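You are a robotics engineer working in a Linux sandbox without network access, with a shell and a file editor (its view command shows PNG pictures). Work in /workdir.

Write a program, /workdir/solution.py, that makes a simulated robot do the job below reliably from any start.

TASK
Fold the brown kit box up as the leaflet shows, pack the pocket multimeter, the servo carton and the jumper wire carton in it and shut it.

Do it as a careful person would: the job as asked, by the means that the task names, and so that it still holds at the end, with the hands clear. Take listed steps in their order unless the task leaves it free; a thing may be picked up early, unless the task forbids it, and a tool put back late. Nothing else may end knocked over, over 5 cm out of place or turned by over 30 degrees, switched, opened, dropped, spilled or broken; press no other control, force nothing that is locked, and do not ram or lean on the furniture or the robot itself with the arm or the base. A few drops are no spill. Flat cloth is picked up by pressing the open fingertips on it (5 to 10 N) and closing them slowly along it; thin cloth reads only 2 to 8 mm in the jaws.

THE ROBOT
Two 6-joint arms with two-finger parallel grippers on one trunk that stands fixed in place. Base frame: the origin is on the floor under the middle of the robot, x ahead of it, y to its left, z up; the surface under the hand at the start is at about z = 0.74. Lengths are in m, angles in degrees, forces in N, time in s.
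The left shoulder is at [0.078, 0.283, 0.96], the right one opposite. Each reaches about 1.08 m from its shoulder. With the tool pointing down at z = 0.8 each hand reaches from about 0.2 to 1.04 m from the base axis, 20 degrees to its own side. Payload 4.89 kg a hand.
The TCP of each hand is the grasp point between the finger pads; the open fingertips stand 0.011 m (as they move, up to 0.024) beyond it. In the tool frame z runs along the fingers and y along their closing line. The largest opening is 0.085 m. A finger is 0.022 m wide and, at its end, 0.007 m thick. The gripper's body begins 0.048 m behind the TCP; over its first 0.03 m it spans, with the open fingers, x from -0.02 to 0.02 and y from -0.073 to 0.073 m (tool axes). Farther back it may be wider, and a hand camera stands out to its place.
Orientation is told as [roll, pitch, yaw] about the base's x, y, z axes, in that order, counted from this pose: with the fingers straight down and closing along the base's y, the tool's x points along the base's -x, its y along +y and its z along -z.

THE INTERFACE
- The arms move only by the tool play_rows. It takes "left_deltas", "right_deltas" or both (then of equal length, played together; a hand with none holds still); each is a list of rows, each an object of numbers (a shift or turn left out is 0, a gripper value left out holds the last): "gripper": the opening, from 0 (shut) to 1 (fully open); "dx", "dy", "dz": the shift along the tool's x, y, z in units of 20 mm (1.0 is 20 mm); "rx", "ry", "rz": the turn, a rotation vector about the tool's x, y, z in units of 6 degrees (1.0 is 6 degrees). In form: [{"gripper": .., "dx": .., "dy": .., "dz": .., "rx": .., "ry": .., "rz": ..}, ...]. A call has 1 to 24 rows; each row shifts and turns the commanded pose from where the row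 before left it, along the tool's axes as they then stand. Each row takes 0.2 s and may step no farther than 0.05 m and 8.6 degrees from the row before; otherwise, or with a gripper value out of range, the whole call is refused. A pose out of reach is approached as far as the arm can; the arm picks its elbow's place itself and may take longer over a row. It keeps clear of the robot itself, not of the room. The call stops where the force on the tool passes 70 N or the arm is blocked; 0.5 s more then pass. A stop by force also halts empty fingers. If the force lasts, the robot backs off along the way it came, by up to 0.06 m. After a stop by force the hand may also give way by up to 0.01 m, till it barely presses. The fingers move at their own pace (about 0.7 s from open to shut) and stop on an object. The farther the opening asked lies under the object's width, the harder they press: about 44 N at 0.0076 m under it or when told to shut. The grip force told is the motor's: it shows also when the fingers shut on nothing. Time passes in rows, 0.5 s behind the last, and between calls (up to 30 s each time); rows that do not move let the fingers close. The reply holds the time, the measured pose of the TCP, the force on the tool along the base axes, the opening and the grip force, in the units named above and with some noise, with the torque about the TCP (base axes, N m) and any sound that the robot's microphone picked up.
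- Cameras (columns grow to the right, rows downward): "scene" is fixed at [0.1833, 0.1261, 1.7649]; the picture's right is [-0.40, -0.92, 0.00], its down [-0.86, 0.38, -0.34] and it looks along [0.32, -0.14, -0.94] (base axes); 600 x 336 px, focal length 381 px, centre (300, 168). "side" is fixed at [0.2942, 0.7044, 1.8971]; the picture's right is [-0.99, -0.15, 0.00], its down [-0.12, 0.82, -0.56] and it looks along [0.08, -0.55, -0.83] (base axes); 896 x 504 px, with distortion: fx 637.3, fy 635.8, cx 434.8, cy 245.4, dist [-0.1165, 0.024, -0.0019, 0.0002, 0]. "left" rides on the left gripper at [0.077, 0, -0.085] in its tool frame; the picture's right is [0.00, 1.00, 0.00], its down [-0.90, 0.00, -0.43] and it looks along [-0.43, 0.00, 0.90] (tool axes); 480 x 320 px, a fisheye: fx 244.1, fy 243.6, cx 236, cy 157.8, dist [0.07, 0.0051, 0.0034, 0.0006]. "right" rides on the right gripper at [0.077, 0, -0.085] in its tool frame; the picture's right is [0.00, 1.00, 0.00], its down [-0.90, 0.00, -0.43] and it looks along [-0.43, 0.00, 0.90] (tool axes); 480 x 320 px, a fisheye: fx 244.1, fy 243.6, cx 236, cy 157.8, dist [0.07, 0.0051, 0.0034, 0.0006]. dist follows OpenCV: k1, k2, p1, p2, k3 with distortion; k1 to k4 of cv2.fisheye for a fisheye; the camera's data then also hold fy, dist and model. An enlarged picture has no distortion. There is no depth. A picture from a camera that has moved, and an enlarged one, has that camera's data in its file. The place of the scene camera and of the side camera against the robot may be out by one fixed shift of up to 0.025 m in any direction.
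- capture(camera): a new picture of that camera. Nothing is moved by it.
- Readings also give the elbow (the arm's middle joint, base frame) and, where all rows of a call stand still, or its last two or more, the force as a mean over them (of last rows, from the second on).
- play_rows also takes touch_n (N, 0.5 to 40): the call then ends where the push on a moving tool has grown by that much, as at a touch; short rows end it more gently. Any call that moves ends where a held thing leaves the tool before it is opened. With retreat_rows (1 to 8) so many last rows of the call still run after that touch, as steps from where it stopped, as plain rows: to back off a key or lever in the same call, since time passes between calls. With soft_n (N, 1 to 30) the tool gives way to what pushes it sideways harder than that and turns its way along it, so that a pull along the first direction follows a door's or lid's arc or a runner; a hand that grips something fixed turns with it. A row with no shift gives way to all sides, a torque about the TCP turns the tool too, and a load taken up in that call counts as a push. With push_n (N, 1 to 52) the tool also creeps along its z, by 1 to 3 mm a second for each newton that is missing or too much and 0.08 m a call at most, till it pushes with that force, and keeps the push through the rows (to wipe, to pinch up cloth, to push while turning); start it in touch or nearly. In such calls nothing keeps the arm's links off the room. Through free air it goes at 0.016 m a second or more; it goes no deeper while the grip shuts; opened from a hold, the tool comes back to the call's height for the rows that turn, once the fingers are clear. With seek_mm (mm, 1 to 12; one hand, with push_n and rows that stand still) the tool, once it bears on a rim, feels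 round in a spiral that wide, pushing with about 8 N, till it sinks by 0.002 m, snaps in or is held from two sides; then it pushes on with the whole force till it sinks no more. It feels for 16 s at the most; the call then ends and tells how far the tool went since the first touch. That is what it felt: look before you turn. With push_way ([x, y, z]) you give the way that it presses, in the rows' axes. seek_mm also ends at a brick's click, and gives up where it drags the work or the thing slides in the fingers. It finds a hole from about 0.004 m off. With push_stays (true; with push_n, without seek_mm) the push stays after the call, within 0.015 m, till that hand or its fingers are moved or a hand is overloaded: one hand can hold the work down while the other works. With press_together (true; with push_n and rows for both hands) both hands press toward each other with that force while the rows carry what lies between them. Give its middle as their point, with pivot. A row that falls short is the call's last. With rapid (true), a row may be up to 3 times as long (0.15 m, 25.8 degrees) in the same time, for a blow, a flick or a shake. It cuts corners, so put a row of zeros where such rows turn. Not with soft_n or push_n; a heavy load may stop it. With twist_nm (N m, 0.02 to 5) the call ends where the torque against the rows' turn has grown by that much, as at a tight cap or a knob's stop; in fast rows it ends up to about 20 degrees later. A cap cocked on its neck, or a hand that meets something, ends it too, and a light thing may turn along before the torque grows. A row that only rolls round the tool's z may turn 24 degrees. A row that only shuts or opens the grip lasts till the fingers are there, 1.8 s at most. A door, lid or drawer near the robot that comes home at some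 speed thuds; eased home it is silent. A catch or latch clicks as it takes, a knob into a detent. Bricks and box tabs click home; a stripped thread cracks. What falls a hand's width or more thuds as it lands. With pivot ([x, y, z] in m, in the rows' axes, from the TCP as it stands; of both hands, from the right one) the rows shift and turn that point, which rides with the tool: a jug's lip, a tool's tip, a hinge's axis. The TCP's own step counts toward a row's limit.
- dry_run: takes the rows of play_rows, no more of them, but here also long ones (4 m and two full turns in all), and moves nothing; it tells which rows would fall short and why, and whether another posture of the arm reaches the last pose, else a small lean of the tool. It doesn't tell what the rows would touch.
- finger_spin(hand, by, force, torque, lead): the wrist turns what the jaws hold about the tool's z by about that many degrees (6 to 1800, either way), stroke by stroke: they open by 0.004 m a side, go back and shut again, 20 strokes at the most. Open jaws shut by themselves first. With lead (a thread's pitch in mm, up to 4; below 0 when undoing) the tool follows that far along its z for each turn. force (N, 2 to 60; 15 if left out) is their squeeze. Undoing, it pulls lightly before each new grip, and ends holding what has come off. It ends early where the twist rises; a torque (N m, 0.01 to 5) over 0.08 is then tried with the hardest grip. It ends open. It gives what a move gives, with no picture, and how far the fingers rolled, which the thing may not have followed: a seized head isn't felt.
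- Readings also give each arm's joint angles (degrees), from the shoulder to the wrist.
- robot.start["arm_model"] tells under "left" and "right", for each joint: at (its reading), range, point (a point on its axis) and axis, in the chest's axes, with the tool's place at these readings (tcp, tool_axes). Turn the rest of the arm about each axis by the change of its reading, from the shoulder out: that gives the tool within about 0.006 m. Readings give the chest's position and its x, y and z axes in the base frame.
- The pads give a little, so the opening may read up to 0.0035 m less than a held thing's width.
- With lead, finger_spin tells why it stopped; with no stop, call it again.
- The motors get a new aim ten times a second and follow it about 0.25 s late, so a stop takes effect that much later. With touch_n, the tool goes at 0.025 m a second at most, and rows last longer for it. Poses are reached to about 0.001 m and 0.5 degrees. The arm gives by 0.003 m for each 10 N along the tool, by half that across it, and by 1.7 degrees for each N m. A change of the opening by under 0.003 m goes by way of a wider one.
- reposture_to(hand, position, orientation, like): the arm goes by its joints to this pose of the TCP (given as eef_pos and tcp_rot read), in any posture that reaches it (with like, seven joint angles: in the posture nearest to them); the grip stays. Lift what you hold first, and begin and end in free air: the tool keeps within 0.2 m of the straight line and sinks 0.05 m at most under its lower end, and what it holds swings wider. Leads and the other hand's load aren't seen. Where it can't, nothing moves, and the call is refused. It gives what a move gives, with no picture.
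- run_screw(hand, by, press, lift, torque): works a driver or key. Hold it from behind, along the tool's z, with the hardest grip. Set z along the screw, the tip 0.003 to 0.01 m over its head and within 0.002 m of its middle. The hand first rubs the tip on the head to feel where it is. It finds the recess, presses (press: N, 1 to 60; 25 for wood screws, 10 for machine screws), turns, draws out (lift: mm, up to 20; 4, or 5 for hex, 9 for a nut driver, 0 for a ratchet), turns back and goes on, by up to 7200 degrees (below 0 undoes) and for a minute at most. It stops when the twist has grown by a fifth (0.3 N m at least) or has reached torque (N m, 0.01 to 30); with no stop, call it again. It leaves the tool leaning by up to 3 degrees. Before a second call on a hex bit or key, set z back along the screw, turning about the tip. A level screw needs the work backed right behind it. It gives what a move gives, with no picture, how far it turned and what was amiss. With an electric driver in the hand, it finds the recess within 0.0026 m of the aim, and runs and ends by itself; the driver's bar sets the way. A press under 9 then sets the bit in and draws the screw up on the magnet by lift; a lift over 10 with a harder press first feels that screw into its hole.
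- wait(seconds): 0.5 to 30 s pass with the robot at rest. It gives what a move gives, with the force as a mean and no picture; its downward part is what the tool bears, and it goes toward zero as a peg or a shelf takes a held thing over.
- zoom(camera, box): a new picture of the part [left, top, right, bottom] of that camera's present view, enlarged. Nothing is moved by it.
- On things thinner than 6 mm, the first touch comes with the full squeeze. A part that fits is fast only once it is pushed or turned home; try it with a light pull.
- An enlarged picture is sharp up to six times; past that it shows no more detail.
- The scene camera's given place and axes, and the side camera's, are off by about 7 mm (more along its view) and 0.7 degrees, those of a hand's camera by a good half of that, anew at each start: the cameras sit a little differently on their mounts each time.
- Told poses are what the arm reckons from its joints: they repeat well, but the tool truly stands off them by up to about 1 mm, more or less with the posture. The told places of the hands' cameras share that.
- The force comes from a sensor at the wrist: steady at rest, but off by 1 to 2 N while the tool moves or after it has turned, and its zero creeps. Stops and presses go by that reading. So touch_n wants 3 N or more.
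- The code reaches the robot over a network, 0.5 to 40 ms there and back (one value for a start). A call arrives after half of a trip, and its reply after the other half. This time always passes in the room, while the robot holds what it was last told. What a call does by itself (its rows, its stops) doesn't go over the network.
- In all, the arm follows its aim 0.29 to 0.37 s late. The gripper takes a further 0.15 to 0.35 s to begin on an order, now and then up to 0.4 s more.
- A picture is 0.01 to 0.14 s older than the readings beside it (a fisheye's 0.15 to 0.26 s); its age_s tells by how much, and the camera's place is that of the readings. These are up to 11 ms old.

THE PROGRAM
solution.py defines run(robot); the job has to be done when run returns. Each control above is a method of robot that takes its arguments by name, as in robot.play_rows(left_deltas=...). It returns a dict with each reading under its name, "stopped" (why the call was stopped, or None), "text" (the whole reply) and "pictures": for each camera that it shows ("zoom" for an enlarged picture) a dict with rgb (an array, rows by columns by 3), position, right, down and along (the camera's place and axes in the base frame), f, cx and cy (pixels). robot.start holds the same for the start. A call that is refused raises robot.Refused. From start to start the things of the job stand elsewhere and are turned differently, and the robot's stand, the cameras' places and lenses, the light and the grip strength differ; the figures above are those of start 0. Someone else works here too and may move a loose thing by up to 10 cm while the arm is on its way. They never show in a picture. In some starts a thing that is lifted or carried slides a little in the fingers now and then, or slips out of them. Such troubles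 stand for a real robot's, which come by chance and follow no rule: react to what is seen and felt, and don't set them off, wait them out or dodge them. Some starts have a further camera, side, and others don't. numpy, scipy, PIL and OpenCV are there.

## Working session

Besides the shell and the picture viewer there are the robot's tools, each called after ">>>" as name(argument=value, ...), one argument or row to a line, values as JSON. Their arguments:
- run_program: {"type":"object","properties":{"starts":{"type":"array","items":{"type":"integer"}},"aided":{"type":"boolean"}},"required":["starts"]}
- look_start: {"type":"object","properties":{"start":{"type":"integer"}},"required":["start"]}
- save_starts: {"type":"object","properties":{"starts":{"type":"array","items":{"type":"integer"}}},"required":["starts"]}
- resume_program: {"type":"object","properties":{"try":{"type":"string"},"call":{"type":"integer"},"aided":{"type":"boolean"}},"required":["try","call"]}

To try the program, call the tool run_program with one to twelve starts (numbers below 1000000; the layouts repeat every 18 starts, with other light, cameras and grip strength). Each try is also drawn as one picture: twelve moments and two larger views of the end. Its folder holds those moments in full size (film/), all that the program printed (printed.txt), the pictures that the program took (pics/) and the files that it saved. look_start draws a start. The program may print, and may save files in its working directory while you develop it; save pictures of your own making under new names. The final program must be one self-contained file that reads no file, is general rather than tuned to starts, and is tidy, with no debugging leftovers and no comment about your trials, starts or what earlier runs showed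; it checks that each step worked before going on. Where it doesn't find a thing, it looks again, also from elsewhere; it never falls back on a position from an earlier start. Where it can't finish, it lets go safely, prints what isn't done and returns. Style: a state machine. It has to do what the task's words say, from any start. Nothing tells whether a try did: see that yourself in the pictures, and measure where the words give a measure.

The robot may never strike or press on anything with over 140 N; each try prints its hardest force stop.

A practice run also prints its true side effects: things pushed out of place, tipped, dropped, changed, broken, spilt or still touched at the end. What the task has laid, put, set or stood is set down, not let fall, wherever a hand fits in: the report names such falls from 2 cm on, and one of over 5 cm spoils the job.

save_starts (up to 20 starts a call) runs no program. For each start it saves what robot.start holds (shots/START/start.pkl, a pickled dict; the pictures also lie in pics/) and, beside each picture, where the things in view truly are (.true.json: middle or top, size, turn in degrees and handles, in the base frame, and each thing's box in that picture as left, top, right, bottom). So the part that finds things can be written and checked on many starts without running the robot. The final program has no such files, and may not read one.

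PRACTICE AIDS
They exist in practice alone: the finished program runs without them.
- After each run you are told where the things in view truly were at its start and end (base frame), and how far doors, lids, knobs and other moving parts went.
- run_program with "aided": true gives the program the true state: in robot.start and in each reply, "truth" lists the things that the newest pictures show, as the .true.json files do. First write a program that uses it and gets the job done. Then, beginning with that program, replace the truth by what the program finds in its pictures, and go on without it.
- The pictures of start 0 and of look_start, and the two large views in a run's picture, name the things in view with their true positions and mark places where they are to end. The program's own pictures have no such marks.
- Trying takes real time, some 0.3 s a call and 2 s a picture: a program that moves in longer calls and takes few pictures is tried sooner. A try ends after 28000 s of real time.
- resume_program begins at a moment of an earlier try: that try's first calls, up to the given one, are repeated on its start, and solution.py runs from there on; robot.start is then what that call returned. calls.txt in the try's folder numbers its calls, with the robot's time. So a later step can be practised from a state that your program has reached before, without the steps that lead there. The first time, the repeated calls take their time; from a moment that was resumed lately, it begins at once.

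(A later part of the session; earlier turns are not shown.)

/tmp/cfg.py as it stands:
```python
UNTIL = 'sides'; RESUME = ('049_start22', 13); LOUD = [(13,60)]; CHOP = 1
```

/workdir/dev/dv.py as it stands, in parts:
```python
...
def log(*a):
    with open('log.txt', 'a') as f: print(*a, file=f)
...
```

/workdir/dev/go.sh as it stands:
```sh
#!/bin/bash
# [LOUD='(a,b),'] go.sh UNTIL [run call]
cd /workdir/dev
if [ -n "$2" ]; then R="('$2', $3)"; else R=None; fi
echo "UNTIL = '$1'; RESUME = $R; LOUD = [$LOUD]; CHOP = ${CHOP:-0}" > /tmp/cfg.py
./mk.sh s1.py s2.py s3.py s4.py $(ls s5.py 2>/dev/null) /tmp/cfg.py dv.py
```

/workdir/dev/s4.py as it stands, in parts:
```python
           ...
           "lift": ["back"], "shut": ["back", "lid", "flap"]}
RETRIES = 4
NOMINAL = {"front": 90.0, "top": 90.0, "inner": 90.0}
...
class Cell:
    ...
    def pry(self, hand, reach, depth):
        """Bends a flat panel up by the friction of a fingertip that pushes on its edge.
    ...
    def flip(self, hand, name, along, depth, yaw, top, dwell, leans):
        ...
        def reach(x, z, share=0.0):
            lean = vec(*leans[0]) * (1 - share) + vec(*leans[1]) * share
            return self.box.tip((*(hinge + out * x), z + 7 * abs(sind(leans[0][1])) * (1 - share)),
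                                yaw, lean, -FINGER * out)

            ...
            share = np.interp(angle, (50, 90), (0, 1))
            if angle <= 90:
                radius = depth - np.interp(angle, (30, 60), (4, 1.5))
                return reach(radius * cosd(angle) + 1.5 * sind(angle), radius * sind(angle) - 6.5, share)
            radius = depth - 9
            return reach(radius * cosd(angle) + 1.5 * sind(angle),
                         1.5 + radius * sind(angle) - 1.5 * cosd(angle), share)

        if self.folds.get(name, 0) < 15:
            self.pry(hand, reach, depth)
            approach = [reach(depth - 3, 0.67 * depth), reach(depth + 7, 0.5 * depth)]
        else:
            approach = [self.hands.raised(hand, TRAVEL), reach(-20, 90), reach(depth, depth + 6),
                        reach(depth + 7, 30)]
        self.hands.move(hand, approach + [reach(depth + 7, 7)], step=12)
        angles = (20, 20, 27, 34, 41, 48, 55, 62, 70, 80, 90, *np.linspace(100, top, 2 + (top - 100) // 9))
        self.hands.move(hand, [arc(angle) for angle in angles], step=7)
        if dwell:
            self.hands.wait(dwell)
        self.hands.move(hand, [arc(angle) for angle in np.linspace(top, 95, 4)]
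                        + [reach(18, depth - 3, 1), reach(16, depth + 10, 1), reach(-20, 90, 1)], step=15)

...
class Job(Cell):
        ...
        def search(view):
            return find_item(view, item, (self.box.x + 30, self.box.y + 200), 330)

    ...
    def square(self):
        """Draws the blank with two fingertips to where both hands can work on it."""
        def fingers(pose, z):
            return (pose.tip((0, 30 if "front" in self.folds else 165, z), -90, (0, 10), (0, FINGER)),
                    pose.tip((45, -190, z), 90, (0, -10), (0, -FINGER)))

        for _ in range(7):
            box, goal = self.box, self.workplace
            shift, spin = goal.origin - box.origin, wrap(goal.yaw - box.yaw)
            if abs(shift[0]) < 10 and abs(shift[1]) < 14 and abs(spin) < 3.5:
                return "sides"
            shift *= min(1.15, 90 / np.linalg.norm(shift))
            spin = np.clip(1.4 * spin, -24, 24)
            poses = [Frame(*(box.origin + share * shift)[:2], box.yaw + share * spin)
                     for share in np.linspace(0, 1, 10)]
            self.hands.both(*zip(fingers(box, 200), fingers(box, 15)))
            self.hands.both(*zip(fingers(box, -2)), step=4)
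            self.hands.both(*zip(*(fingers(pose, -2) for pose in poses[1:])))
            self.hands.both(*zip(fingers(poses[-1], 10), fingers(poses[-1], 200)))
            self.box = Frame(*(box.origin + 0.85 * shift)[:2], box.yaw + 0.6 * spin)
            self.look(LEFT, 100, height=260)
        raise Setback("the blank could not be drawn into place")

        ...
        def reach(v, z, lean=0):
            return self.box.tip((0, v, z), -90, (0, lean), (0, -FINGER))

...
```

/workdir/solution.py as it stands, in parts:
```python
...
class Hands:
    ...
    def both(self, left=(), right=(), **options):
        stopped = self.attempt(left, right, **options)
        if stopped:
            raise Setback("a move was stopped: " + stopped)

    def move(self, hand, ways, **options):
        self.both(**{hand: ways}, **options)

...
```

```bash
cd /workdir/dev; python3 - <<'E'
s=open('s4.py').read()
s=s.replace('''            self.hands.both(*zip(fingers(box, -2)), step=4)
            self.hands.both(*zip(*(fingers(pose, -2) for pose in poses[1:])))
''','''            self.hands.both(*zip(fingers(box, -1)), step=4)
            self.hands.both(*zip(*(fingers(pose, -1) for pose in poses[1:])))
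''').replace('''                     for share in np.linspace(0, 1, 10)]
''','''                     for share in np.linspace(0, 1, 25)]
''')
a=s.index("        if self.folds.get(name, 0) < 15:")
b=s.index("        angles = (20, 20, 27")
s=s[:a]+'''        self.pry(hand, reach, depth)
        self.hands.move(hand, [reach(depth - 3, 0.67 * depth), reach(depth + 7, 0.5 * depth),
                               reach(depth + 7, 7)], step=12)
'''+s[b:]
s=s.replace("RETRIES = 4","RETRIES = 5")
open('s4.py','w').write(s)
E
LOUD='(20,32)' ./go.sh ears 049_start19 20; echo "RETRIES = 0" >> ../solution.py
```

```text
(no output)
```

>>> resume_program(
  try="049_start19",
  call=20,
  aided=true,
)

```text
start 19: the program ran to its end; ended at 104 s after 26 calls; force stops 0; side effects: homebox is still touched; picture: runs/051_start19/film.png
truly, at the start (base frame, m): brown kit box middle [0.419, -0.158, 0.741], turned -179.0 degrees; pocket multimeter middle [0.335, 0.196, 0.748], turned -55.0 degrees; brown kit box inside top [0.419, -0.159, 0.743], turned -179.0 degrees; servo carton middle [0.467, 0.133, 0.75], turned -90.0 degrees; jumper wire carton middle [0.609, 0.196, 0.748], turned -159.0 degrees; brown kit box left back ear middle [0.547, -0.26, 0.741], turned to 0.0 degrees (shut 90.0, open 0.0); brown kit box left lid wing middle [0.539, -0.364, 0.741], turned to 0.0 degrees (shut 90.0, open 0.0); wiring chart middle [0.747, 0.535, 0.915], turned -90.0 degrees; brown kit box left side middle [0.545, -0.155, 0.741], turned to 0.0 degrees (shut 90.0, open 0.0); brown kit box back wall middle [0.421, -0.263, 0.741], turned to -0.0 degrees (shut 90.0, open 0.0); brown kit box lid middle [0.423, -0.364, 0.741], turned to 0.0 degrees (shut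 90.0, open 0.0); box leaflet middle [0.718, -0.078, 0.873], turned -96.0 degrees; brown kit box lid flap middle [0.425, -0.46, 0.741], turned to 0.0 degrees (shut 90.0, open 0.0); yellow patch plug middle [0.449, 0.278, 0.746], turned -90.0 degrees; yellow patch plug middle [0.449, 0.368, 0.746], turned -90.0 degrees; brown kit box left front ear middle [0.543, -0.048, 0.741], turned to -0.0 degrees (shut 90.0, open 0.0)
truly, at the end (base frame, m): brown kit box middle [0.412, -0.134, 0.741], turned -180.0 degrees; pocket multimeter middle [0.335, 0.196, 0.748], turned -55.0 degrees; brown kit box inside top [0.412, -0.136, 0.743], turned -180.0 degrees; servo carton middle [0.467, 0.133, 0.75], turned -90.0 degrees; jumper wire carton middle [0.609, 0.196, 0.748], turned -159.0 degrees; brown kit box back wall middle [0.413, -0.24, 0.741], turned to 0.2 degrees (shut 90.0, open 0.0); brown kit box left side middle [0.513, -0.134, 0.766], turned to 91.0 degrees (shut 90.0, open 0.0); brown kit box right side middle [0.311, -0.135, 0.766], turned to 91.4 degrees (shut 90.0, open 0.0); brown kit box front wall middle [0.412, -0.029, 0.742], turned to 0.1 degrees (shut 90.0, open 0.0); brown kit box left back ear middle [0.527, -0.236, 0.766], turned to -28.7 degrees (shut 90.0, open 0.0); brown kit box right back ear middle [0.298, -0.237, 0.766], turned to -30.3 degrees (shut 90.0, open 0.0); brown kit box wall top middle [0.412, -0.001, 0.742], turned to -0.0 degrees (shut 90.0, open 0.0); brown kit box left front ear middle [0.527, -0.03, 0.766], turned to -28.6 degrees (shut 90.0, open 0.0); brown kit box right front ear middle [0.296, -0.032, 0.766], turned to -30.2 degrees (shut 90.0, open 0.0); brown kit box inner wall middle [0.411, 0.026, 0.742], turned to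 0.0 degrees (shut 90.0, open 0.0); brown kit box lid middle [0.413, -0.341, 0.742], turned to -0.2 degrees (shut 90.0, open 0.0)
truly, parts that move: brown kit box left back ear turns from 90 (shut) to 0 (open) degrees: 0 at the start, -55.3 to 0.1 on the way, -28.7 at the end; brown kit box left lid wing turns from 90 (shut) to 0 (open) degrees: 0 at the start, 0 to 0.2 on the way, 0.2 at the end; brown kit box left side turns from 90 (shut) to 0 (open) degrees: 0 at the start, 0 to 153.7 on the way, 91 at the end; brown kit box back wall turns from 90 (shut) to 0 (open) degrees: -0 at the start, -0 to 0.2 on the way, 0.2 at the end; brown kit box lid turns from 90 (shut) to 0 (open) degrees: 0 at the start, -0.2 to 0 on the way, -0.2 at the end; brown kit box lid flap turns from 90 (shut) to 0 (open) degrees: 0 at the start, 0 to 0.1 on the way, 0.1 at the end; brown kit box left front ear turns from 90 (shut) to 0 (open) degrees: -0 at the start, -55.3 to -0 on the way, -28.6 at the end; brown kit box right back ear turns from 90 (shut) to 0 (open) degrees: 0 at the start, -57 to 0.1 on the way, -30.3 at the end
```

```bash
cd /workdir/runs; cat $(ls -d 0* | tail -1)/log.txt | cut -c1-170
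```

```text
== sides call=21 t=31.7
    22 r[ 0.1 -0.9 19. ] e[0.1 0.1 0.6] F[ 1. -1.  2.] w0.0 front=0 sideN=0 top=-0 inner=0 earNf=0
    23 r[ 0.3 -1.3  8.8] e[ 0.2 -0.6 12.3] F[-5.  1. 40.] w0.0 front=0 sideN=0 top=-0 inner=0 earNf=0
    24 l[ -0.4  90.4 220. ] e[-0.4  0.3  0. ] F[ 2. -1.  0.] w0.0 front=0 sideN=0 top=-0 inner=0 earNf=0
[26] l box 411,-133,0.4 m0.92 err [-0.8 -0.6] 0.6 
    27 l[-166.9   20.2    6.5] e[-0.4  0.2 -0. ] F[ 1. -1.  0.] w0.0 sideN=0 earNf=0 front=0 top=-0 inner=0
    28 l[-159.6   20.1    1.6] e[-4.7  0.   0.7] F[-11.   0.   1.] w0.0 sideN=0 earNf=0 front=0 top=-0 inner=0
    29 l[-147.5   20.5   31.9] e[-4.9  0.3  1.3] F[-12.   2.   4.] w0.0 sideN=39 earNf=0 front=0 top=-0 inner=0
    30 l[-167.6   19.9    7.4] e[-0.  -0.1 -0.1] F[ 2. -1.  0.] w0.0 sideN=14 earNf=0 front=0 top=-0 inner=0
    31 l[-78.8  19.5  24.3] e[-2.4 -0.5  8.1] F[-8.  2. 19.] w0.0 sideN=146 earNf=-22 front=0 top=-0 inner=0
[36] l box 414,-134,-0.0 m0.86 err [-0.5 -1. ] 0.0 sideN=92/92 earNf=-31/-30
[46] l box 413,-134,0.2 m0.86 err [-0.8 -0.3] -0.2 sideF=91/91 earFf=-29/-29
== ears call=46 t=103.7
```

```bash
cd /workdir/dev; ./go.sh done; cat > sum.py <<'E'
"""Short summary of the logs of runs."""
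import sys, glob, re
for d in sorted(glob.glob('/workdir/runs/' + sys.argv[1] + '*')):
    L = open(d + '/log.txt').read().splitlines()
    ms = [(float(re.search(r' m(-?[\d.]+)', l)[1]), l) for l in L if ' box ' in l and re.search(r' m-?[\d.]+', l)]
    err = [(max(abs(float(x)) for x in re.search(r'err \[ *(\S+) +(\S+?) *\]', l).groups()), l) for _, l in ms if 'err' in l and l.split()[1] == 'l']
    print(d.split('/')[-1], 'min m %.2f' % min(ms)[0], min(ms)[1].split()[0], 'max l err %.1f' % max(err)[0], max(err)[1].split()[0], open(d + '/printed.txt').read().splitlines()[-1][:40])
    for l in L:
        if 'SETBACK' in l or 'FORCE' in l or ('NOTE' in l and not re.search('click|changed by as much', l)): print('    ', l[:170])
E
python3 sum.py 049_start2
```

```text
049_start20 min m 0.78 [102] max l err 2.9 [315] The box is folded, packed and shut.
        NOTE 16 ['stopped in row 3 (left hand): the force on the tool passed its limit at 70 N (the readings are from after the stop); the commanded pose is now the measured o
     [16] SETBACK a move was stopped: stopped in row 3 (left hand): the force on the tool passed its limit a l[  7.5 144.2   5.5] e[0. 0. 0.] w0.0 r[  35.9 -190.5    5.3] e[0.
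        NOTE 25 ['stopped in row 4 (left hand): the force on the tool passed its limit at 70 N (the readings are from after the stop); the commanded pose is now the measured o
     [25] SETBACK a move was stopped: stopped in row 4 (left hand): the force on the tool passed its limit a l[ 13.4 141.3   5.6] e[0. 0. 0.] w0.0 r[  31.  -195.8    5.5] e[0.
        NOTE 116 ['stopped in row 22 (left hand): the held thing left the tool; the commanded pose is now the measured one']
049_start22 min m 0.40 [279] max l err 19.8 [279] The box is folded, packed and shut.
        NOTE 16 ['stopped in row 4 (right hand): the force on the tool passed its limit at 70 N (the readings are from after the stop); the commanded pose is now the measured 
     [16] SETBACK a move was stopped: stopped in row 4 (right hand): the force on the tool passed its limit  l[ -3.4 149.2   5.5] e[0. 0. 0.] w0.0 r[  73.9 -179.6    4.9] e[0.
        NOTE 25 ['stopped in row 9 (right hand): the force on the tool passed its limit at 70 N (the readings are from after the stop); the commanded pose is now the measured 
     [25] SETBACK a move was stopped: stopped in row 9 (right hand): the force on the tool passed its limit  l[-18.2 135.5   5.4] e[0. 0. 0.] w0.0 r[ 125.9 -169.6    4.9] e[0.
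        NOTE 34 ['stopped in row 5 (right hand): the force on the tool passed its limit at 70 N (the readings are from after the stop); the commanded pose is now the measured 
     [34] SETBACK a move was stopped: stopped in row 5 (right hand): the force on the tool passed its limit  l[-11.7 151.7   5.4] e[0. 0. 0.] w0.0 r[  76.3 -173.4    4.8] e[0.
        NOTE 128 ['stopped in row 3 (left hand): the held thing left the tool; the commanded pose is now the measured one']
        NOTE 131 ['stopped in row 4 (left hand): the held thing left the tool; the commanded pose is now the measured one']
049_start23 min m 0.76 [91] max l err 3.4 [304] The box is folded, packed and shut.
        NOTE 105 ['stopped in row 17 (left hand): the held thing left the tool; the commanded pose is now the measured one']
049_start24 min m 0.71 [170] max l err 3.9 [270] The box is folded, packed and shut.
049_start25 min m 0.62 [170] max l err 3.8 [305] The box is folded, packed and shut.
     [263] SETBACK the servo carton is no longer under the hand l[144.2 240.5  70.3] e[0. 0. 0.] w84.8 r[  -2.1 -288.5  299.4] e[ 0.6 -0.3 -0.5] w0.0 
```

>>> run_program(
  starts=[26,27,28,29,30,31,32,33],
  aided=true,
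)

```text
start 26: the program ran to its end; ended at 632 s after 309 calls; force stops 0; side effects: none; picture: runs/052_start26/film.png
truly, at the start (base frame, m): brown kit box middle [0.451, -0.09, 0.741], turned 177.0 degrees; pocket multimeter middle [0.452, 0.201, 0.748], turned 61.0 degrees; brown kit box inside top [0.451, -0.092, 0.743], turned 177.0 degrees; servo carton middle [0.714, 0.157, 0.75], turned -145.0 degrees; jumper wire carton middle [0.605, 0.152, 0.748], turned -94.0 degrees; yellow patch plug middle [0.5, 0.278, 0.746], turned -90.0 degrees; yellow patch plug middle [0.5, 0.368, 0.746], turned -90.0 degrees; brown kit box left back ear middle [0.571, -0.201, 0.741], turned to 0.0 degrees (shut 90.0, open 0.0); yellow patch lead middle [0.399, 0.323, 0.743]; brown kit box left side middle [0.577, -0.096, 0.741], turned to 0.0 degrees (shut 90.0, open 0.0); box leaflet middle [0.779, -0.122, 0.873], turned -93.0 degrees; brown kit box back wall middle [0.446, -0.196, 0.741], turned to -0.0 degrees (shut 90.0, open 0.0); blue patch plug middle [0.5, 0.423, 0.746], turned -90.0 degrees; brown kit box inner wall middle [0.459, 0.07, 0.741], turned to -0.0 degrees (shut 90.0, open 0.0); brown kit box left lid wing middle [0.557, -0.305, 0.741], turned to 0.0 degrees (shut 90.0, open 0.0); brown kit box lid middle [0.441, -0.296, 0.741], turned to 0.0 degrees (shut 90.0, open 0.0)
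truly, at the end (base frame, m): brown kit box middle [0.486, -0.029, 0.741], turned 180.0 degrees; pocket multimeter middle [0.441, -0.051, 0.751], turned 0.0 degrees; brown kit box inside top [0.486, -0.03, 0.743], turned 180.0 degrees; servo carton middle [0.522, 0.006, 0.753], turned 180.0 degrees; jumper wire carton middle [0.525, -0.059, 0.751], turned 0.0 degrees; brown kit box wall top middle [0.486, 0.05, 0.79], turned to 89.1 degrees (shut 90.0, open 0.0); brown kit box right front ear middle [0.414, 0.05, 0.766], turned to 89.6 degrees (shut 90.0, open 0.0); brown kit box lid middle [0.486, -0.036, 0.789], turned to 92.7 degrees (shut 90.0, open 0.0); brown kit box right lid wing middle [0.39, -0.032, 0.771], turned to 93.7 degrees (shut 90.0, open 0.0); brown kit box lid flap middle [0.486, 0.042, 0.77], turned to 85.5 degrees (shut 90.0, open 0.0); brown kit box right side middle [0.384, -0.028, 0.766], turned to 89.9 degrees (shut 90.0, open 0.0); brown kit box inner wall middle [0.486, 0.047, 0.766], turned to 91.4 degrees (shut 90.0, open 0.0); brown kit box front wall middle [0.486, 0.053, 0.766], turned to 89.5 degrees (shut 90.0, open 0.0); brown kit box right back ear middle [0.411, -0.107, 0.765], turned to 89.4 degrees (shut 90.0, open 0.0); brown kit box left front ear middle [0.559, 0.049, 0.766], turned to 89.6 degrees (shut 90.0, open 0.0); brown kit box back wall middle [0.486, -0.111, 0.766], turned to 87.4 degrees (shut 90.0, open 0.0)
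truly, parts that move: brown kit box left back ear turns from 90 (shut) to 0 (open) degrees: 0 at the start, -46.6 to 171.2 on the way, 89.4 at the end; brown kit box left side turns from 90 (shut) to 0 (open) degrees: 0 at the start, 0 to 151.2 on the way, 89.9 at the end; brown kit box back wall turns from 90 (shut) to 0 (open) degrees: -0 at the start, -0.3 to 90.5 on the way, 87.4 at the end; brown kit box inner wall turns from 90 (shut) to 0 (open) degrees: -0 at the start, -0 to 109.7 on the way, 91.4 at the end; brown kit box left lid wing turns from 90 (shut) to 0 (open) degrees: 0 at the start, 0 to 160.3 on the way, 94.8 at the end; brown kit box lid turns from 90 (shut) to 0 (open) degrees: 0 at the start, -1.8 to 92.8 on the way, 92.7 at the end; brown kit box left front ear turns from 90 (shut) to 0 (open) degrees: -0 at the start, -46.6 to 166.2 on the way, 89.6 at the end; brown kit box right lid wing turns from 90 (shut) to 0 (open) degrees: 0 at the start, 0 to 158.4 on the way, 93.7 at the end
pack: the servo carton is no longer under the hand
The box is folded, packed and shut.

start 27: the program ran to its end; ended at 616 s after 328 calls; force stops 0; side effects: none; picture: runs/052_start27/film.png
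truly, at the start (base frame, m): brown kit box middle [0.517, -0.127, 0.741], turned 163.0 degrees; pocket multimeter middle [0.377, 0.155, 0.748], turned -139.0 degrees; brown kit box inside top [0.516, -0.128, 0.743], turned 163.0 degrees; servo carton middle [0.494, 0.126, 0.75], turned -8.0 degrees; jumper wire carton middle [0.611, 0.151, 0.748], turned -15.0 degrees; yellow patch plug middle [0.5, 0.228, 0.746], turned -90.0 degrees; yellow patch plug middle [0.5, 0.318, 0.746], turned -90.0 degrees; brown kit box left back ear middle [0.605, -0.265, 0.741], turned to 0.0 degrees (shut 90.0, open 0.0); blue patch plug middle [0.5, 0.373, 0.746], turned -90.0 degrees; brown kit box left lid wing middle [0.564, -0.361, 0.741], turned to 0.0 degrees (shut 90.0, open 0.0); brown kit box back wall middle [0.485, -0.227, 0.741], turned to -0.0 degrees (shut 90.0, open 0.0); brown kit box inner wall middle [0.565, 0.026, 0.741], turned to -0.0 degrees (shut 90.0, open 0.0); brown kit box lid middle [0.455, -0.323, 0.741], turned to 0.0 degrees (shut 90.0, open 0.0); box leaflet middle [0.795, -0.19, 0.873], turned -90.0 degrees; yellow patch lead middle [0.399, 0.273, 0.743]; brown kit box left side middle [0.637, -0.164, 0.741], turned to 0.0 degrees (shut 90.0, open 0.0)
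truly, at the end (base frame, m): brown kit box middle [0.488, -0.031, 0.741], turned 179.0 degrees; pocket multimeter middle [0.443, -0.053, 0.751], turned 178.0 degrees; brown kit box inside top [0.488, -0.033, 0.743], turned 179.0 degrees; servo carton middle [0.524, 0.01, 0.753], turned 0.0 degrees; jumper wire carton middle [0.601, 0.095, 0.748], turned -18.0 degrees; brown kit box left front ear middle [0.561, 0.046, 0.766], turned to 89.6 degrees (shut 90.0, open 0.0); brown kit box wall top middle [0.489, 0.048, 0.79], turned to 88.6 degrees (shut 90.0, open 0.0); brown kit box front wall middle [0.489, 0.051, 0.766], turned to 89.4 degrees (shut 90.0, open 0.0); brown kit box inner wall middle [0.489, 0.044, 0.766], turned to 90.5 degrees (shut 90.0, open 0.0); brown kit box left side middle [0.589, -0.033, 0.766], turned to 90.0 degrees (shut 90.0, open 0.0); brown kit box lid flap middle [0.483, -0.271, 0.884], turned to 53.9 degrees (shut 90.0, open 0.0); yellow patch plug middle [0.5, 0.228, 0.746], turned -90.0 degrees; brown kit box right front ear middle [0.417, 0.049, 0.766], turned to 89.6 degrees (shut 90.0, open 0.0); brown kit box left back ear middle [0.56, -0.112, 0.765], turned to 87.8 degrees (shut 90.0, open 0.0); brown kit box lid middle [0.484, -0.211, 0.818], turned to -0.2 degrees (shut 90.0, open 0.0); brown kit box left lid wing middle [0.579, -0.204, 0.834], turned to 96.0 degrees (shut 90.0, open 0.0)
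truly, parts that move: brown kit box left back ear turns from 90 (shut) to 0 (open) degrees: 0 at the start, -57 to 169.3 on the way, 87.8 at the end; brown kit box left lid wing turns from 90 (shut) to 0 (open) degrees: 0 at the start, 0 to 161.5 on the way, 96 at the end; brown kit box back wall turns from 90 (shut) to 0 (open) degrees: -0 at the start, -0.6 to 89 on the way, 37.9 at the end; brown kit box inner wall turns from 90 (shut) to 0 (open) degrees: -0 at the start, -0 to 108.4 on the way, 90.5 at the end; brown kit box lid turns from 90 (shut) to 0 (open) degrees: 0 at the start, -2 to 11.5 on the way, -0.2 at the end; brown kit box left side turns from 90 (shut) to 0 (open) degrees: 0 at the start, 0 to 154.2 on the way, 90 at the end; brown kit box lid flap turns from 90 (shut) to 0 (open) degrees: 0 at the start, 0 to 115.5 on the way, 53.9 at the end; brown kit box right back ear turns from 90 (shut) to 0 (open) degrees: 0 at the start, -54.7 to 172 on the way, 89.2 at the end
pack: a finger met something beside the jumper wire carton
pack: a finger met something beside the jumper wire carton
pack: a finger met something beside the jumper wire carton
pack: a finger met something beside the jumper wire carton
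pack: a finger met something beside the jumper wire carton
pack: a finger met something beside the jumper wire carton
Not done: pack, stow, shut

start 28: the program ran to its end; ended at 604 s after 300 calls; force stops 0; side effects: none; picture: runs/052_start28/film.png
truly, at the start (base frame, m): brown kit box middle [0.393, -0.267, 0.741], turned 168.0 degrees; pocket multimeter middle [0.377, 0.057, 0.748], turned -162.0 degrees; brown kit box inside top [0.392, -0.269, 0.743], turned 168.0 degrees; servo carton middle [0.535, -0.007, 0.75], turned 76.0 degrees; jumper wire carton middle [0.472, 0.096, 0.748], turned -63.0 degrees; brown kit box left back ear middle [0.493, -0.397, 0.741], turned to 0.0 degrees (shut 90.0, open 0.0); brown kit box left side middle [0.515, -0.294, 0.741], turned to 0.0 degrees (shut 90.0, open 0.0); brown kit box back wall middle [0.37, -0.37, 0.741], turned to -0.0 degrees (shut 90.0, open 0.0); brown kit box left lid wing middle [0.461, -0.496, 0.741], turned to 0.0 degrees (shut 90.0, open 0.0); box leaflet middle [0.694, -0.237, 0.873], turned -90.0 degrees; brown kit box lid middle [0.348, -0.469, 0.741], turned to 0.0 degrees (shut 90.0, open 0.0); brown kit box left front ear middle [0.538, -0.189, 0.741], turned to -0.0 degrees (shut 90.0, open 0.0); brown kit box front wall middle [0.415, -0.164, 0.741], turned to -0.0 degrees (shut 90.0, open 0.0); yellow patch plug middle [0.399, 0.178, 0.746], turned -90.0 degrees; brown kit box right back ear middle [0.248, -0.343, 0.741], turned to 0.0 degrees (shut 90.0, open 0.0); brown kit box lid flap middle [0.328, -0.562, 0.741], turned to 0.0 degrees (shut 90.0, open 0.0)
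truly, at the end (base frame, m): brown kit box middle [0.412, -0.164, 0.741], turned 179.0 degrees; pocket multimeter middle [0.367, -0.187, 0.751], turned 179.0 degrees; brown kit box inside top [0.412, -0.166, 0.743], turned 179.0 degrees; servo carton middle [0.449, -0.13, 0.753], turned 0.0 degrees; jumper wire carton middle [0.451, -0.196, 0.751], turned 0.0 degrees; brown kit box wall top middle [0.413, -0.085, 0.79], turned to 88.1 degrees (shut 90.0, open 0.0); brown kit box right front ear middle [0.34, -0.085, 0.766], turned to 89.6 degrees (shut 90.0, open 0.0); brown kit box lid middle [0.412, -0.171, 0.787], turned to 94.6 degrees (shut 90.0, open 0.0); brown kit box right lid wing middle [0.316, -0.168, 0.768], turned to 94.2 degrees (shut 90.0, open 0.0); brown kit box right side middle [0.31, -0.163, 0.766], turned to 89.6 degrees (shut 90.0, open 0.0); brown kit box inner wall middle [0.413, -0.089, 0.766], turned to 91.1 degrees (shut 90.0, open 0.0); brown kit box front wall middle [0.413, -0.082, 0.766], turned to 89.4 degrees (shut 90.0, open 0.0); brown kit box lid flap middle [0.413, -0.094, 0.764], turned to 85.1 degrees (shut 90.0, open 0.0); brown kit box right back ear middle [0.336, -0.242, 0.766], turned to 89.4 degrees (shut 90.0, open 0.0); brown kit box left front ear middle [0.485, -0.086, 0.766], turned to 89.6 degrees (shut 90.0, open 0.0); brown kit box back wall middle [0.411, -0.247, 0.766], turned to 87.5 degrees (shut 90.0, open 0.0)
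truly, parts that move: brown kit box left back ear turns from 90 (shut) to 0 (open) degrees: 0 at the start, -52.6 to 169.4 on the way, 89.4 at the end; brown kit box left side turns from 90 (shut) to 0 (open) degrees: 0 at the start, 0 to 152.9 on the way, 89.9 at the end; brown kit box back wall turns from 90 (shut) to 0 (open) degrees: -0 at the start, -0.9 to 90.5 on the way, 87.5 at the end; brown kit box left lid wing turns from 90 (shut) to 0 (open) degrees: 0 at the start, 0 to 159.2 on the way, 93.9 at the end; brown kit box lid turns from 90 (shut) to 0 (open) degrees: 0 at the start, -1.8 to 94.6 on the way, 94.6 at the end; brown kit box left front ear turns from 90 (shut) to 0 (open) degrees: -0 at the start, -52.7 to 167 on the way, 89.6 at the end; brown kit box front wall turns from 90 (shut) to 0 (open) degrees: -0 at the start, -0.1 to 90.6 on the way, 89.4 at the end; brown kit box right back ear turns from 90 (shut) to 0 (open) degrees: 0 at the start, -56.6 to 171.3 on the way, 89.4 at the end
The box is folded, packed and shut.

start 29: the program ran to its end; ended at 606 s after 293 calls; force stops 0; side effects: none; picture: runs/052_start29/film.png
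truly, at the start (base frame, m): brown kit box middle [0.472, -0.124, 0.741], turned 177.0 degrees; pocket multimeter middle [0.374, 0.138, 0.748], turned 147.0 degrees; brown kit box inside top [0.471, -0.126, 0.743], turned 177.0 degrees; servo carton middle [0.528, 0.122, 0.75], turned 112.0 degrees; jumper wire carton middle [0.658, 0.142, 0.748], turned 7.0 degrees; yellow patch plug middle [0.5, 0.278, 0.746], turned -90.0 degrees; brown kit box back wall middle [0.466, -0.23, 0.741], turned to -0.0 degrees (shut 90.0, open 0.0); brown kit box left back ear middle [0.591, -0.236, 0.741], turned to 0.0 degrees (shut 90.0, open 0.0); yellow patch plug middle [0.5, 0.368, 0.746], turned -90.0 degrees; brown kit box left side middle [0.597, -0.131, 0.741], turned to 0.0 degrees (shut 90.0, open 0.0); brown kit box lid middle [0.46, -0.33, 0.741], turned to 0.0 degrees (shut 90.0, open 0.0); brown kit box left lid wing middle [0.575, -0.34, 0.741], turned to 0.0 degrees (shut 90.0, open 0.0); yellow patch lead middle [0.399, 0.323, 0.743]; blue patch plug middle [0.5, 0.423, 0.746], turned -90.0 degrees; box leaflet middle [0.77, -0.169, 0.873], turned -86.0 degrees; brown kit box right back ear middle [0.34, -0.222, 0.741], turned to 0.0 degrees (shut 90.0, open 0.0)
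truly, at the end (base frame, m): brown kit box middle [0.478, -0.042, 0.741], turned -180.0 degrees; brown kit box inside top [0.478, -0.044, 0.743], turned -180.0 degrees; servo carton middle [0.518, -0.007, 0.753], turned 0.0 degrees; jumper wire carton middle [0.519, -0.074, 0.751], turned 0.0 degrees; brown kit box wall top middle [0.477, 0.036, 0.79], turned to 89.4 degrees (shut 90.0, open 0.0); brown kit box lid middle [0.478, -0.05, 0.789], turned to 92.7 degrees (shut 90.0, open 0.0); brown kit box right lid wing middle [0.382, -0.047, 0.771], turned to 94.1 degrees (shut 90.0, open 0.0); brown kit box lid flap middle [0.477, 0.028, 0.769], turned to 86.6 degrees (shut 90.0, open 0.0); brown kit box right side middle [0.376, -0.043, 0.766], turned to 89.2 degrees (shut 90.0, open 0.0); brown kit box inner wall middle [0.477, 0.032, 0.766], turned to 90.1 degrees (shut 90.0, open 0.0); brown kit box front wall middle [0.477, 0.039, 0.766], turned to 89.4 degrees (shut 90.0, open 0.0); brown kit box right back ear middle [0.403, -0.121, 0.766], turned to 89.4 degrees (shut 90.0, open 0.0); brown kit box left front ear middle [0.549, 0.037, 0.766], turned to 89.6 degrees (shut 90.0, open 0.0); brown kit box back wall middle [0.478, -0.125, 0.766], turned to 87.4 degrees (shut 90.0, open 0.0); brown kit box left lid wing middle [0.573, -0.046, 0.771], turned to 93.8 degrees (shut 90.0, open 0.0); brown kit box left side middle [0.579, -0.042, 0.766], turned to 89.7 degrees (shut 90.0, open 0.0)
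truly, parts that move: brown kit box back wall turns from 90 (shut) to 0 (open) degrees: -0 at the start, -1.3 to 90.5 on the way, 87.4 at the end; brown kit box left back ear turns from 90 (shut) to 0 (open) degrees: 0 at the start, -43.2 to 168.5 on the way, 89.4 at the end; brown kit box left side turns from 90 (shut) to 0 (open) degrees: 0 at the start, 0 to 150.4 on the way, 89.7 at the end; brown kit box lid turns from 90 (shut) to 0 (open) degrees: 0 at the start, -2 to 92.7 on the way, 92.7 at the end; brown kit box left lid wing turns from 90 (shut) to 0 (open) degrees: 0 at the start, 0 to 159 on the way, 93.8 at the end; brown kit box right back ear turns from 90 (shut) to 0 (open) degrees: 0 at the start, -61.3 to 168.7 on the way, 89.4 at the end; brown kit box right lid wing turns from 90 (shut) to 0 (open) degrees: 0 at the start, 0 to 159.5 on the way, 94.1 at the end; brown kit box inner wall turns from 90 (shut) to 0 (open) degrees: -0 at the start, -0 to 109 on the way, 90.1 at the end
The box is folded, packed and shut.

start 30: the program ran to its end; ended at 642 s after 345 calls; force stops 0; side effects: none; picture: runs/052_start30/film.png
truly, at the start (base frame, m): brown kit box middle [0.407, -0.177, 0.741], turned 156.0 degrees; pocket multimeter middle [0.524, 0.15, 0.748], turned -77.0 degrees; brown kit box inside top [0.406, -0.178, 0.743], turned 156.0 degrees; servo carton middle [0.34, 0.07, 0.75], turned 100.0 degrees; jumper wire carton middle [0.542, 0.041, 0.748], turned 3.0 degrees; box leaflet middle [0.717, -0.174, 0.873], turned -92.0 degrees; brown kit box left back ear middle [0.478, -0.324, 0.741], turned to 0.0 degrees (shut 90.0, open 0.0); brown kit box left lid wing middle [0.427, -0.415, 0.741],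 turned to 0.0 degrees (shut 90.0, open 0.0); brown kit box left side middle [0.521, -0.228, 0.741], turned to 0.0 degrees (shut 90.0, open 0.0); yellow patch plug middle [0.45, 0.228, 0.746], turned -90.0 degrees; brown kit box left front ear middle [0.565, -0.13, 0.741], turned to -0.0 degrees (shut 90.0, open 0.0); brown kit box back wall middle [0.364, -0.273, 0.741], turned to -0.0 degrees (shut 90.0, open 0.0); brown kit box lid middle [0.323, -0.365, 0.741], turned to -0.0 degrees (shut 90.0, open 0.0); yellow patch plug middle [0.45, 0.318, 0.746], turned -90.0 degrees; brown kit box inner wall middle [0.472, -0.03, 0.741], turned to -0.0 degrees (shut 90.0, open 0.0); brown kit box wall top middle [0.461, -0.055, 0.741], turned to -0.0 degrees (shut 90.0, open 0.0)
truly, at the end (base frame, m): brown kit box middle [0.425, -0.112, 0.741], turned 180.0 degrees; pocket multimeter middle [0.381, -0.134, 0.751], turned 180.0 degrees; brown kit box inside top [0.425, -0.113, 0.743], turned 180.0 degrees; servo carton middle [0.368, 0.035, 0.75], turned 76.0 degrees; jumper wire carton middle [0.467, -0.141, 0.751], turned 0.0 degrees; brown kit box wall top middle [0.425, -0.033, 0.79], turned to 88.3 degrees (shut 90.0, open 0.0); brown kit box right front ear middle [0.353, -0.033, 0.765], turned to 89.6 degrees (shut 90.0, open 0.0); brown kit box front wall middle [0.425, -0.03, 0.766], turned to 89.4 degrees (shut 90.0, open 0.0); brown kit box inner wall middle [0.425, -0.037, 0.766], turned to 90.8 degrees (shut 90.0, open 0.0); brown kit box lid flap middle [0.424, -0.352, 0.885], turned to 52.9 degrees (shut 90.0, open 0.0); brown kit box left front ear middle [0.497, -0.033, 0.765], turned to 89.6 degrees (shut 90.0, open 0.0); brown kit box right side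 middle [0.323, -0.111, 0.766], turned to 90.1 degrees (shut 90.0, open 0.0); brown kit box left side middle [0.526, -0.112, 0.766], turned to 90.1 degrees (shut 90.0, open 0.0); yellow patch plug middle [0.45, 0.228, 0.746], turned -90.0 degrees; brown kit box right back ear middle [0.35, -0.19, 0.765], turned to 88.5 degrees (shut 90.0, open 0.0); brown kit box lid middle [0.424, -0.292, 0.818], turned to -0.2 degrees (shut 90.0, open 0.0)
truly, parts that move: brown kit box left back ear turns from 90 (shut) to 0 (open) degrees: 0 at the start, -50.4 to 167.8 on the way, 86.2 at the end; brown kit box left lid wing turns from 90 (shut) to 0 (open) degrees: 0 at the start, 0 to 159.3 on the way, 94.7 at the end; brown kit box left side turns from 90 (shut) to 0 (open) degrees: 0 at the start, 0 to 152.3 on the way, 90.1 at the end; brown kit box left front ear turns from 90 (shut) to 0 (open) degrees: -0 at the start, -50.5 to 165.6 on the way, 89.6 at the end; brown kit box back wall turns from 90 (shut) to 0 (open) degrees: -0 at the start, -1.3 to 88.8 on the way, 38.1 at the end; brown kit box lid turns from 90 (shut) to 0 (open) degrees: -0 at the start, -1.8 to 11.2 on the way, -0.2 at the end; brown kit box inner wall turns from 90 (shut) to 0 (open) degrees: -0 at the start, -0 to 108.3 on the way, 90.8 at the end; brown kit box wall top turns from 90 (shut) to 0 (open) degrees: -0 at the start, -0.1 to 98.5 on the way, 88.3 at the end
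stow: a move was stopped: stopped in row 9 (left hand): the held thing left the tool; the commanded pose is now the measured one
pack: a finger met something beside the servo carton
pack: a finger met something beside the servo carton
pack: a finger met something beside the servo carton
pack: a finger met something beside the servo carton
pack: a finger met something beside the servo carton
pack: a finger met something beside the servo carton
Not done: pack, stow, shut

start 31: the program ran to its end; ended at 632 s after 307 calls; force stops 0; side effects: none; picture: runs/052_start31/film.png
truly, at the start (base frame, m): brown kit box middle [0.51, -0.166, 0.741], turned 170.0 degrees; pocket multimeter middle [0.378, 0.19, 0.748], turned -130.0 degrees; brown kit box inside top [0.51, -0.167, 0.743], turned 170.0 degrees; servo carton middle [0.505, 0.122, 0.75], turned 179.0 degrees; jumper wire carton middle [0.723, 0.144, 0.748], turned -111.0 degrees; box leaflet middle [0.781, -0.162, 0.873], turned -93.0 degrees; brown kit box left back ear middle [0.614, -0.292, 0.741], turned to 0.0 degrees (shut 90.0, open 0.0); brown kit box left side middle [0.634, -0.188, 0.741], turned to 0.0 degrees (shut 90.0, open 0.0); brown kit box left lid wing middle [0.586, -0.392, 0.741], turned to 0.0 degrees (shut 90.0, open 0.0); brown kit box back wall middle [0.491, -0.27, 0.741], turned to -0.0 degrees (shut 90.0, open 0.0); brown kit box lid middle [0.473, -0.368, 0.741], turned to 0.0 degrees (shut 90.0, open 0.0); brown kit box left front ear middle [0.653, -0.082, 0.741], turned to -0.0 degrees (shut 90.0, open 0.0); yellow patch plug middle [0.5, 0.278, 0.746], turned -90.0 degrees; brown kit box lid flap middle [0.455, -0.463, 0.741], turned to 0.0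 degrees (shut 90.0, open 0.0); brown kit box front wall middle [0.529, -0.061, 0.741], turned to -0.0 degrees (shut 90.0, open 0.0); yellow patch plug middle [0.5, 0.368, 0.746], turned -90.0 degrees
truly, at the end (base frame, m): brown kit box middle [0.489, -0.028, 0.741], turned 180.0 degrees; pocket multimeter middle [0.445, -0.052, 0.751], turned 180.0 degrees; brown kit box inside top [0.489, -0.03, 0.743], turned 180.0 degrees; servo carton middle [0.529, 0.006, 0.753], turned 180.0 degrees; jumper wire carton middle [0.531, -0.058, 0.751], turned -1.0 degrees; brown kit box wall top middle [0.489, 0.05, 0.79], turned to 89.2 degrees (shut 90.0, open 0.0); brown kit box right front ear middle [0.417, 0.051, 0.765], turned to 89.6 degrees (shut 90.0, open 0.0); brown kit box lid middle [0.489, -0.035, 0.789], turned to 92.8 degrees (shut 90.0, open 0.0); brown kit box right lid wing middle [0.393, -0.032, 0.771], turned to 94.6 degrees (shut 90.0, open 0.0); brown kit box lid flap middle [0.489, 0.042, 0.769], turned to 86.3 degrees (shut 90.0, open 0.0); brown kit box right side middle [0.387, -0.028, 0.766], turned to 90.1 degrees (shut 90.0, open 0.0); brown kit box inner wall middle [0.489, 0.047, 0.766], turned to 90.5 degrees (shut 90.0, open 0.0); brown kit box front wall middle [0.489, 0.053, 0.766], turned to 89.4 degrees (shut 90.0, open 0.0); brown kit box right back ear middle [0.414, -0.106, 0.765], turned to 89.4 degrees (shut 90.0, open 0.0); brown kit box left front ear middle [0.562, 0.05, 0.766], turned to 89.6 degrees (shut 90.0, open 0.0); brown kit box back wall middle [0.488, -0.111, 0.766], turned to 87.4 degrees (shut 90.0, open 0.0)
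truly, parts that move: brown kit box left back ear turns from 90 (shut) to 0 (open) degrees: 0 at the start, -47.1 to 171.3 on the way, 89.4 at the end; brown kit box left side turns from 90 (shut) to 0 (open) degrees: 0 at the start, 0 to 151.4 on the way, 90 at the end; brown kit box left lid wing turns from 90 (shut) to 0 (open) degrees: 0 at the start, 0 to 159.5 on the way, 94.4 at the end; brown kit box back wall turns from 90 (shut) to 0 (open) degrees: -0 at the start, -1 to 90.5 on the way, 87.4 at the end; brown kit box lid turns from 90 (shut) to 0 (open) degrees: 0 at the start, -1.8 to 92.8 on the way, 92.8 at the end; brown kit box left front ear turns from 90 (shut) to 0 (open) degrees: -0 at the start, -47.1 to 165.7 on the way, 89.6 at the end; brown kit box lid flap turns from 90 (shut) to 0 (open) degrees: 0 at the start, 0 to 115.1 on the way, 86.3 at the end; brown kit box front wall turns from 90 (shut) to 0 (open) degrees: -0 at the start, -0.1 to 91 on the way, 89.4 at the end
The box is folded, packed and shut.

start 32: the program ran to its end; ended at 640 s after 316 calls; force stops 1, the hardest at 70 N; side effects: none; picture: runs/052_start32/film.png
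truly, at the start (base frame, m): brown kit box middle [0.347, -0.115, 0.741], turned 178.0 degrees; pocket multimeter middle [0.289, 0.16, 0.748], turned 20.0 degrees; brown kit box inside top [0.347, -0.117, 0.743], turned 178.0 degrees; servo carton middle [0.466, 0.079, 0.75], turned -32.0 degrees; jumper wire carton middle [0.449, 0.172, 0.748], turned 17.0 degrees; box leaflet middle [0.658, -0.251, 0.873], turned -95.0 degrees; wiring chart middle [0.697, 0.485, 0.915], turned -90.0 degrees; brown kit box left back ear middle [0.468, -0.225, 0.741], turned to 0.0 degrees (shut 90.0, open 0.0); brown kit box left lid wing middle [0.454, -0.329, 0.741], turned to 0.0 degrees (shut 90.0, open 0.0); brown kit box left side middle [0.472, -0.12, 0.741], turned to 0.0 degrees (shut 90.0, open 0.0); yellow patch plug middle [0.4, 0.318, 0.746], turned -90.0 degrees; blue patch plug middle [0.4, 0.373, 0.746], turned -90.0 degrees; yellow patch plug middle [0.4, 0.228, 0.746], turned -90.0 degrees; blue patch plug middle [0.4, 0.463, 0.746], turned -90.0 degrees; brown kit box back wall middle [0.343, -0.221, 0.741], turned to -0.0 degrees (shut 90.0, open 0.0); brown kit box left front ear middle [0.476, -0.013, 0.742], turned to 0.0 degrees (shut 90.0, open 0.0)
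truly, at the end (base frame, m): brown kit box middle [0.365, -0.036, 0.741], turned 180.0 degrees; brown kit box inside top [0.365, -0.038, 0.743], turned 180.0 degrees; servo carton middle [0.405, -0.004, 0.753], turned 0.0 degrees; jumper wire carton middle [0.405, -0.067, 0.751], turned 0.0 degrees; brown kit box wall top middle [0.366, 0.042, 0.79], turned to 89.3 degrees (shut 90.0, open 0.0); brown kit box right front ear middle [0.293, 0.042, 0.766], turned to 89.6 degrees (shut 90.0, open 0.0); brown kit box lid middle [0.365, -0.044, 0.789], turned to 92.8 degrees (shut 90.0, open 0.0); brown kit box right lid wing middle [0.27, -0.04, 0.771], turned to 94.3 degrees (shut 90.0, open 0.0); brown kit box lid flap middle [0.366, 0.034, 0.769], turned to 85.4 degrees (shut 90.0, open 0.0); brown kit box right side middle [0.263, -0.036, 0.766], turned to 89.2 degrees (shut 90.0, open 0.0); brown kit box inner wall middle [0.366, 0.039, 0.766], turned to 91.2 degrees (shut 90.0, open 0.0); brown kit box front wall middle [0.366, 0.045, 0.766], turned to 89.4 degrees (shut 90.0, open 0.0); brown kit box right back ear middle [0.29, -0.115, 0.766], turned to 89.4 degrees (shut 90.0, open 0.0); brown kit box left front ear middle [0.438, 0.042, 0.766], turned to 89.6 degrees (shut 90.0, open 0.0); brown kit box back wall middle [0.365, -0.119, 0.766], turned to 87.4 degrees (shut 90.0, open 0.0); brown kit box left lid wing middle [0.461, -0.041, 0.771], turned to 95.0 degrees (shut 90.0, open 0.0)
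truly, parts that move: brown kit box left back ear turns from 90 (shut) to 0 (open) degrees: 0 at the start, -54.1 to 171.4 on the way, 89.4 at the end; brown kit box left lid wing turns from 90 (shut) to 0 (open) degrees: 0 at the start, 0 to 160.7 on the way, 95 at the end; brown kit box left side turns from 90 (shut) to 0 (open) degrees: 0 at the start, 0 to 153.3 on the way, 89.9 at the end; brown kit box back wall turns from 90 (shut) to 0 (open) degrees: -0 at the start, -1 to 90.5 on the way, 87.4 at the end; brown kit box left front ear turns from 90 (shut) to 0 (open) degrees: 0 at the start, -54.2 to 166.9 on the way, 89.6 at the end; brown kit box lid turns from 90 (shut) to 0 (open) degrees: 0 at the start, -1.9 to 92.8 on the way, 92.8 at the end; brown kit box inner wall turns from 90 (shut) to 0 (open) degrees: -0 at the start, -0 to 108.5 on the way, 91.2 at the end; brown kit box wall top turns from 90 (shut) to 0 (open) degrees: -0 at the start, -0.2 to 98.4 on the way, 89.3 at the end
sides: a move was stopped: stopped in row 6 (right hand): the force on the tool passed its limit at 70 N (the readings are from after the stop); the commanded pose is now the measured one
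The box is folded, packed and shut.

start 33: the program ran to its end; ended at 616 s after 301 calls; force stops 0; side effects: none; picture: runs/052_start33/film.png
truly, at the start (base frame, m): brown kit box middle [0.492, -0.223, 0.741], turned -179.0 degrees; pocket multimeter middle [0.377, 0.08, 0.748], turned -177.0 degrees; brown kit box inside top [0.492, -0.224, 0.743], turned -179.0 degrees; servo carton middle [0.453, 0.068, 0.75], turned 74.0 degrees; jumper wire carton middle [0.639, 0.026, 0.748], turned 166.0 degrees; brown kit box left back ear middle [0.619, -0.325, 0.741], turned to 0.0 degrees (shut 90.0, open 0.0); wiring chart middle [0.797, 0.435, 0.915], turned -90.0 degrees; brown kit box back wall middle [0.494, -0.328, 0.741], turned to -0.0 degrees (shut 90.0, open 0.0); brown kit box left side middle [0.617, -0.22, 0.741], turned to 0.0 degrees (shut 90.0, open 0.0); box leaflet middle [0.8, -0.245, 0.873], turned -91.0 degrees; brown kit box left lid wing middle [0.612, -0.429, 0.741], turned to 0.0 degrees (shut 90.0, open 0.0); brown kit box lid middle [0.496, -0.429, 0.741], turned to 0.0 degrees (shut 90.0, open 0.0); yellow patch plug middle [0.499, 0.268, 0.746], turned -90.0 degrees; yellow patch plug middle [0.499, 0.178, 0.746], turned -90.0 degrees; blue patch plug middle [0.499, 0.323, 0.746], turned -90.0 degrees; brown kit box left front ear middle [0.615, -0.113, 0.741], turned to -0.0 degrees (shut 90.0, open 0.0)
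truly, at the end (base frame, m): brown kit box middle [0.486, -0.096, 0.741], turned 180.0 degrees; pocket multimeter middle [0.441, -0.118, 0.751], turned 180.0 degrees; brown kit box inside top [0.486, -0.098, 0.743], turned 180.0 degrees; servo carton middle [0.521, -0.06, 0.753], turned 0.0 degrees; jumper wire carton middle [0.527, -0.125, 0.751], turned 180.0 degrees; brown kit box wall top middle [0.486, -0.017, 0.789], turned to 90.7 degrees (shut 90.0, open 0.0); brown kit box right front ear middle [0.414, -0.017, 0.766], turned to 89.6 degrees (shut 90.0, open 0.0); brown kit box lid middle [0.486, -0.103, 0.789], turned to 92.8 degrees (shut 90.0, open 0.0); brown kit box right lid wing middle [0.39, -0.1, 0.771], turned to 93.7 degrees (shut 90.0, open 0.0); brown kit box lid flap middle [0.486, -0.025, 0.769], turned to 85.4 degrees (shut 90.0, open 0.0); brown kit box right side middle [0.384, -0.096, 0.766], turned to 89.3 degrees (shut 90.0, open 0.0); brown kit box inner wall middle [0.486, -0.021, 0.766], turned to 89.8 degrees (shut 90.0, open 0.0); brown kit box front wall middle [0.486, -0.014, 0.766], turned to 89.4 degrees (shut 90.0, open 0.0); brown kit box right back ear middle [0.411, -0.174, 0.766], turned to 89.4 degrees (shut 90.0, open 0.0); brown kit box left front ear middle [0.558, -0.018, 0.766], turned to 89.6 degrees (shut 90.0, open 0.0); brown kit box back wall middle [0.486, -0.179, 0.766], turned to 87.4 degrees (shut 90.0, open 0.0)
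truly, parts that move: brown kit box left back ear turns from 90 (shut) to 0 (open) degrees: 0 at the start, -52.6 to 169.5 on the way, 89.4 at the end; brown kit box back wall turns from 90 (shut) to 0 (open) degrees: -0 at the start, -0.8 to 90.5 on the way, 87.4 at the end; brown kit box left side turns from 90 (shut) to 0 (open) degrees: 0 at the start, 0 to 152.9 on the way, 89.9 at the end; brown kit box left lid wing turns from 90 (shut) to 0 (open) degrees: 0 at the start, 0 to 159 on the way, 93.8 at the end; brown kit box lid turns from 90 (shut) to 0 (open) degrees: 0 at the start, -1.8 to 92.8 on the way, 92.8 at the end; brown kit box left front ear turns from 90 (shut) to 0 (open) degrees: -0 at the start, -52.7 to 165.6 on the way, 89.6 at the end; brown kit box right side turns from 90 (shut) to 0 (open) degrees: 0 at the start, 0 to 153.4 on the way, 89.3 at the end; brown kit box right back ear turns from 90 (shut) to 0 (open) degrees: 0 at the start, -54.6 to 172 on the way, 89.4 at the end
The box is folded, packed and shut.
```

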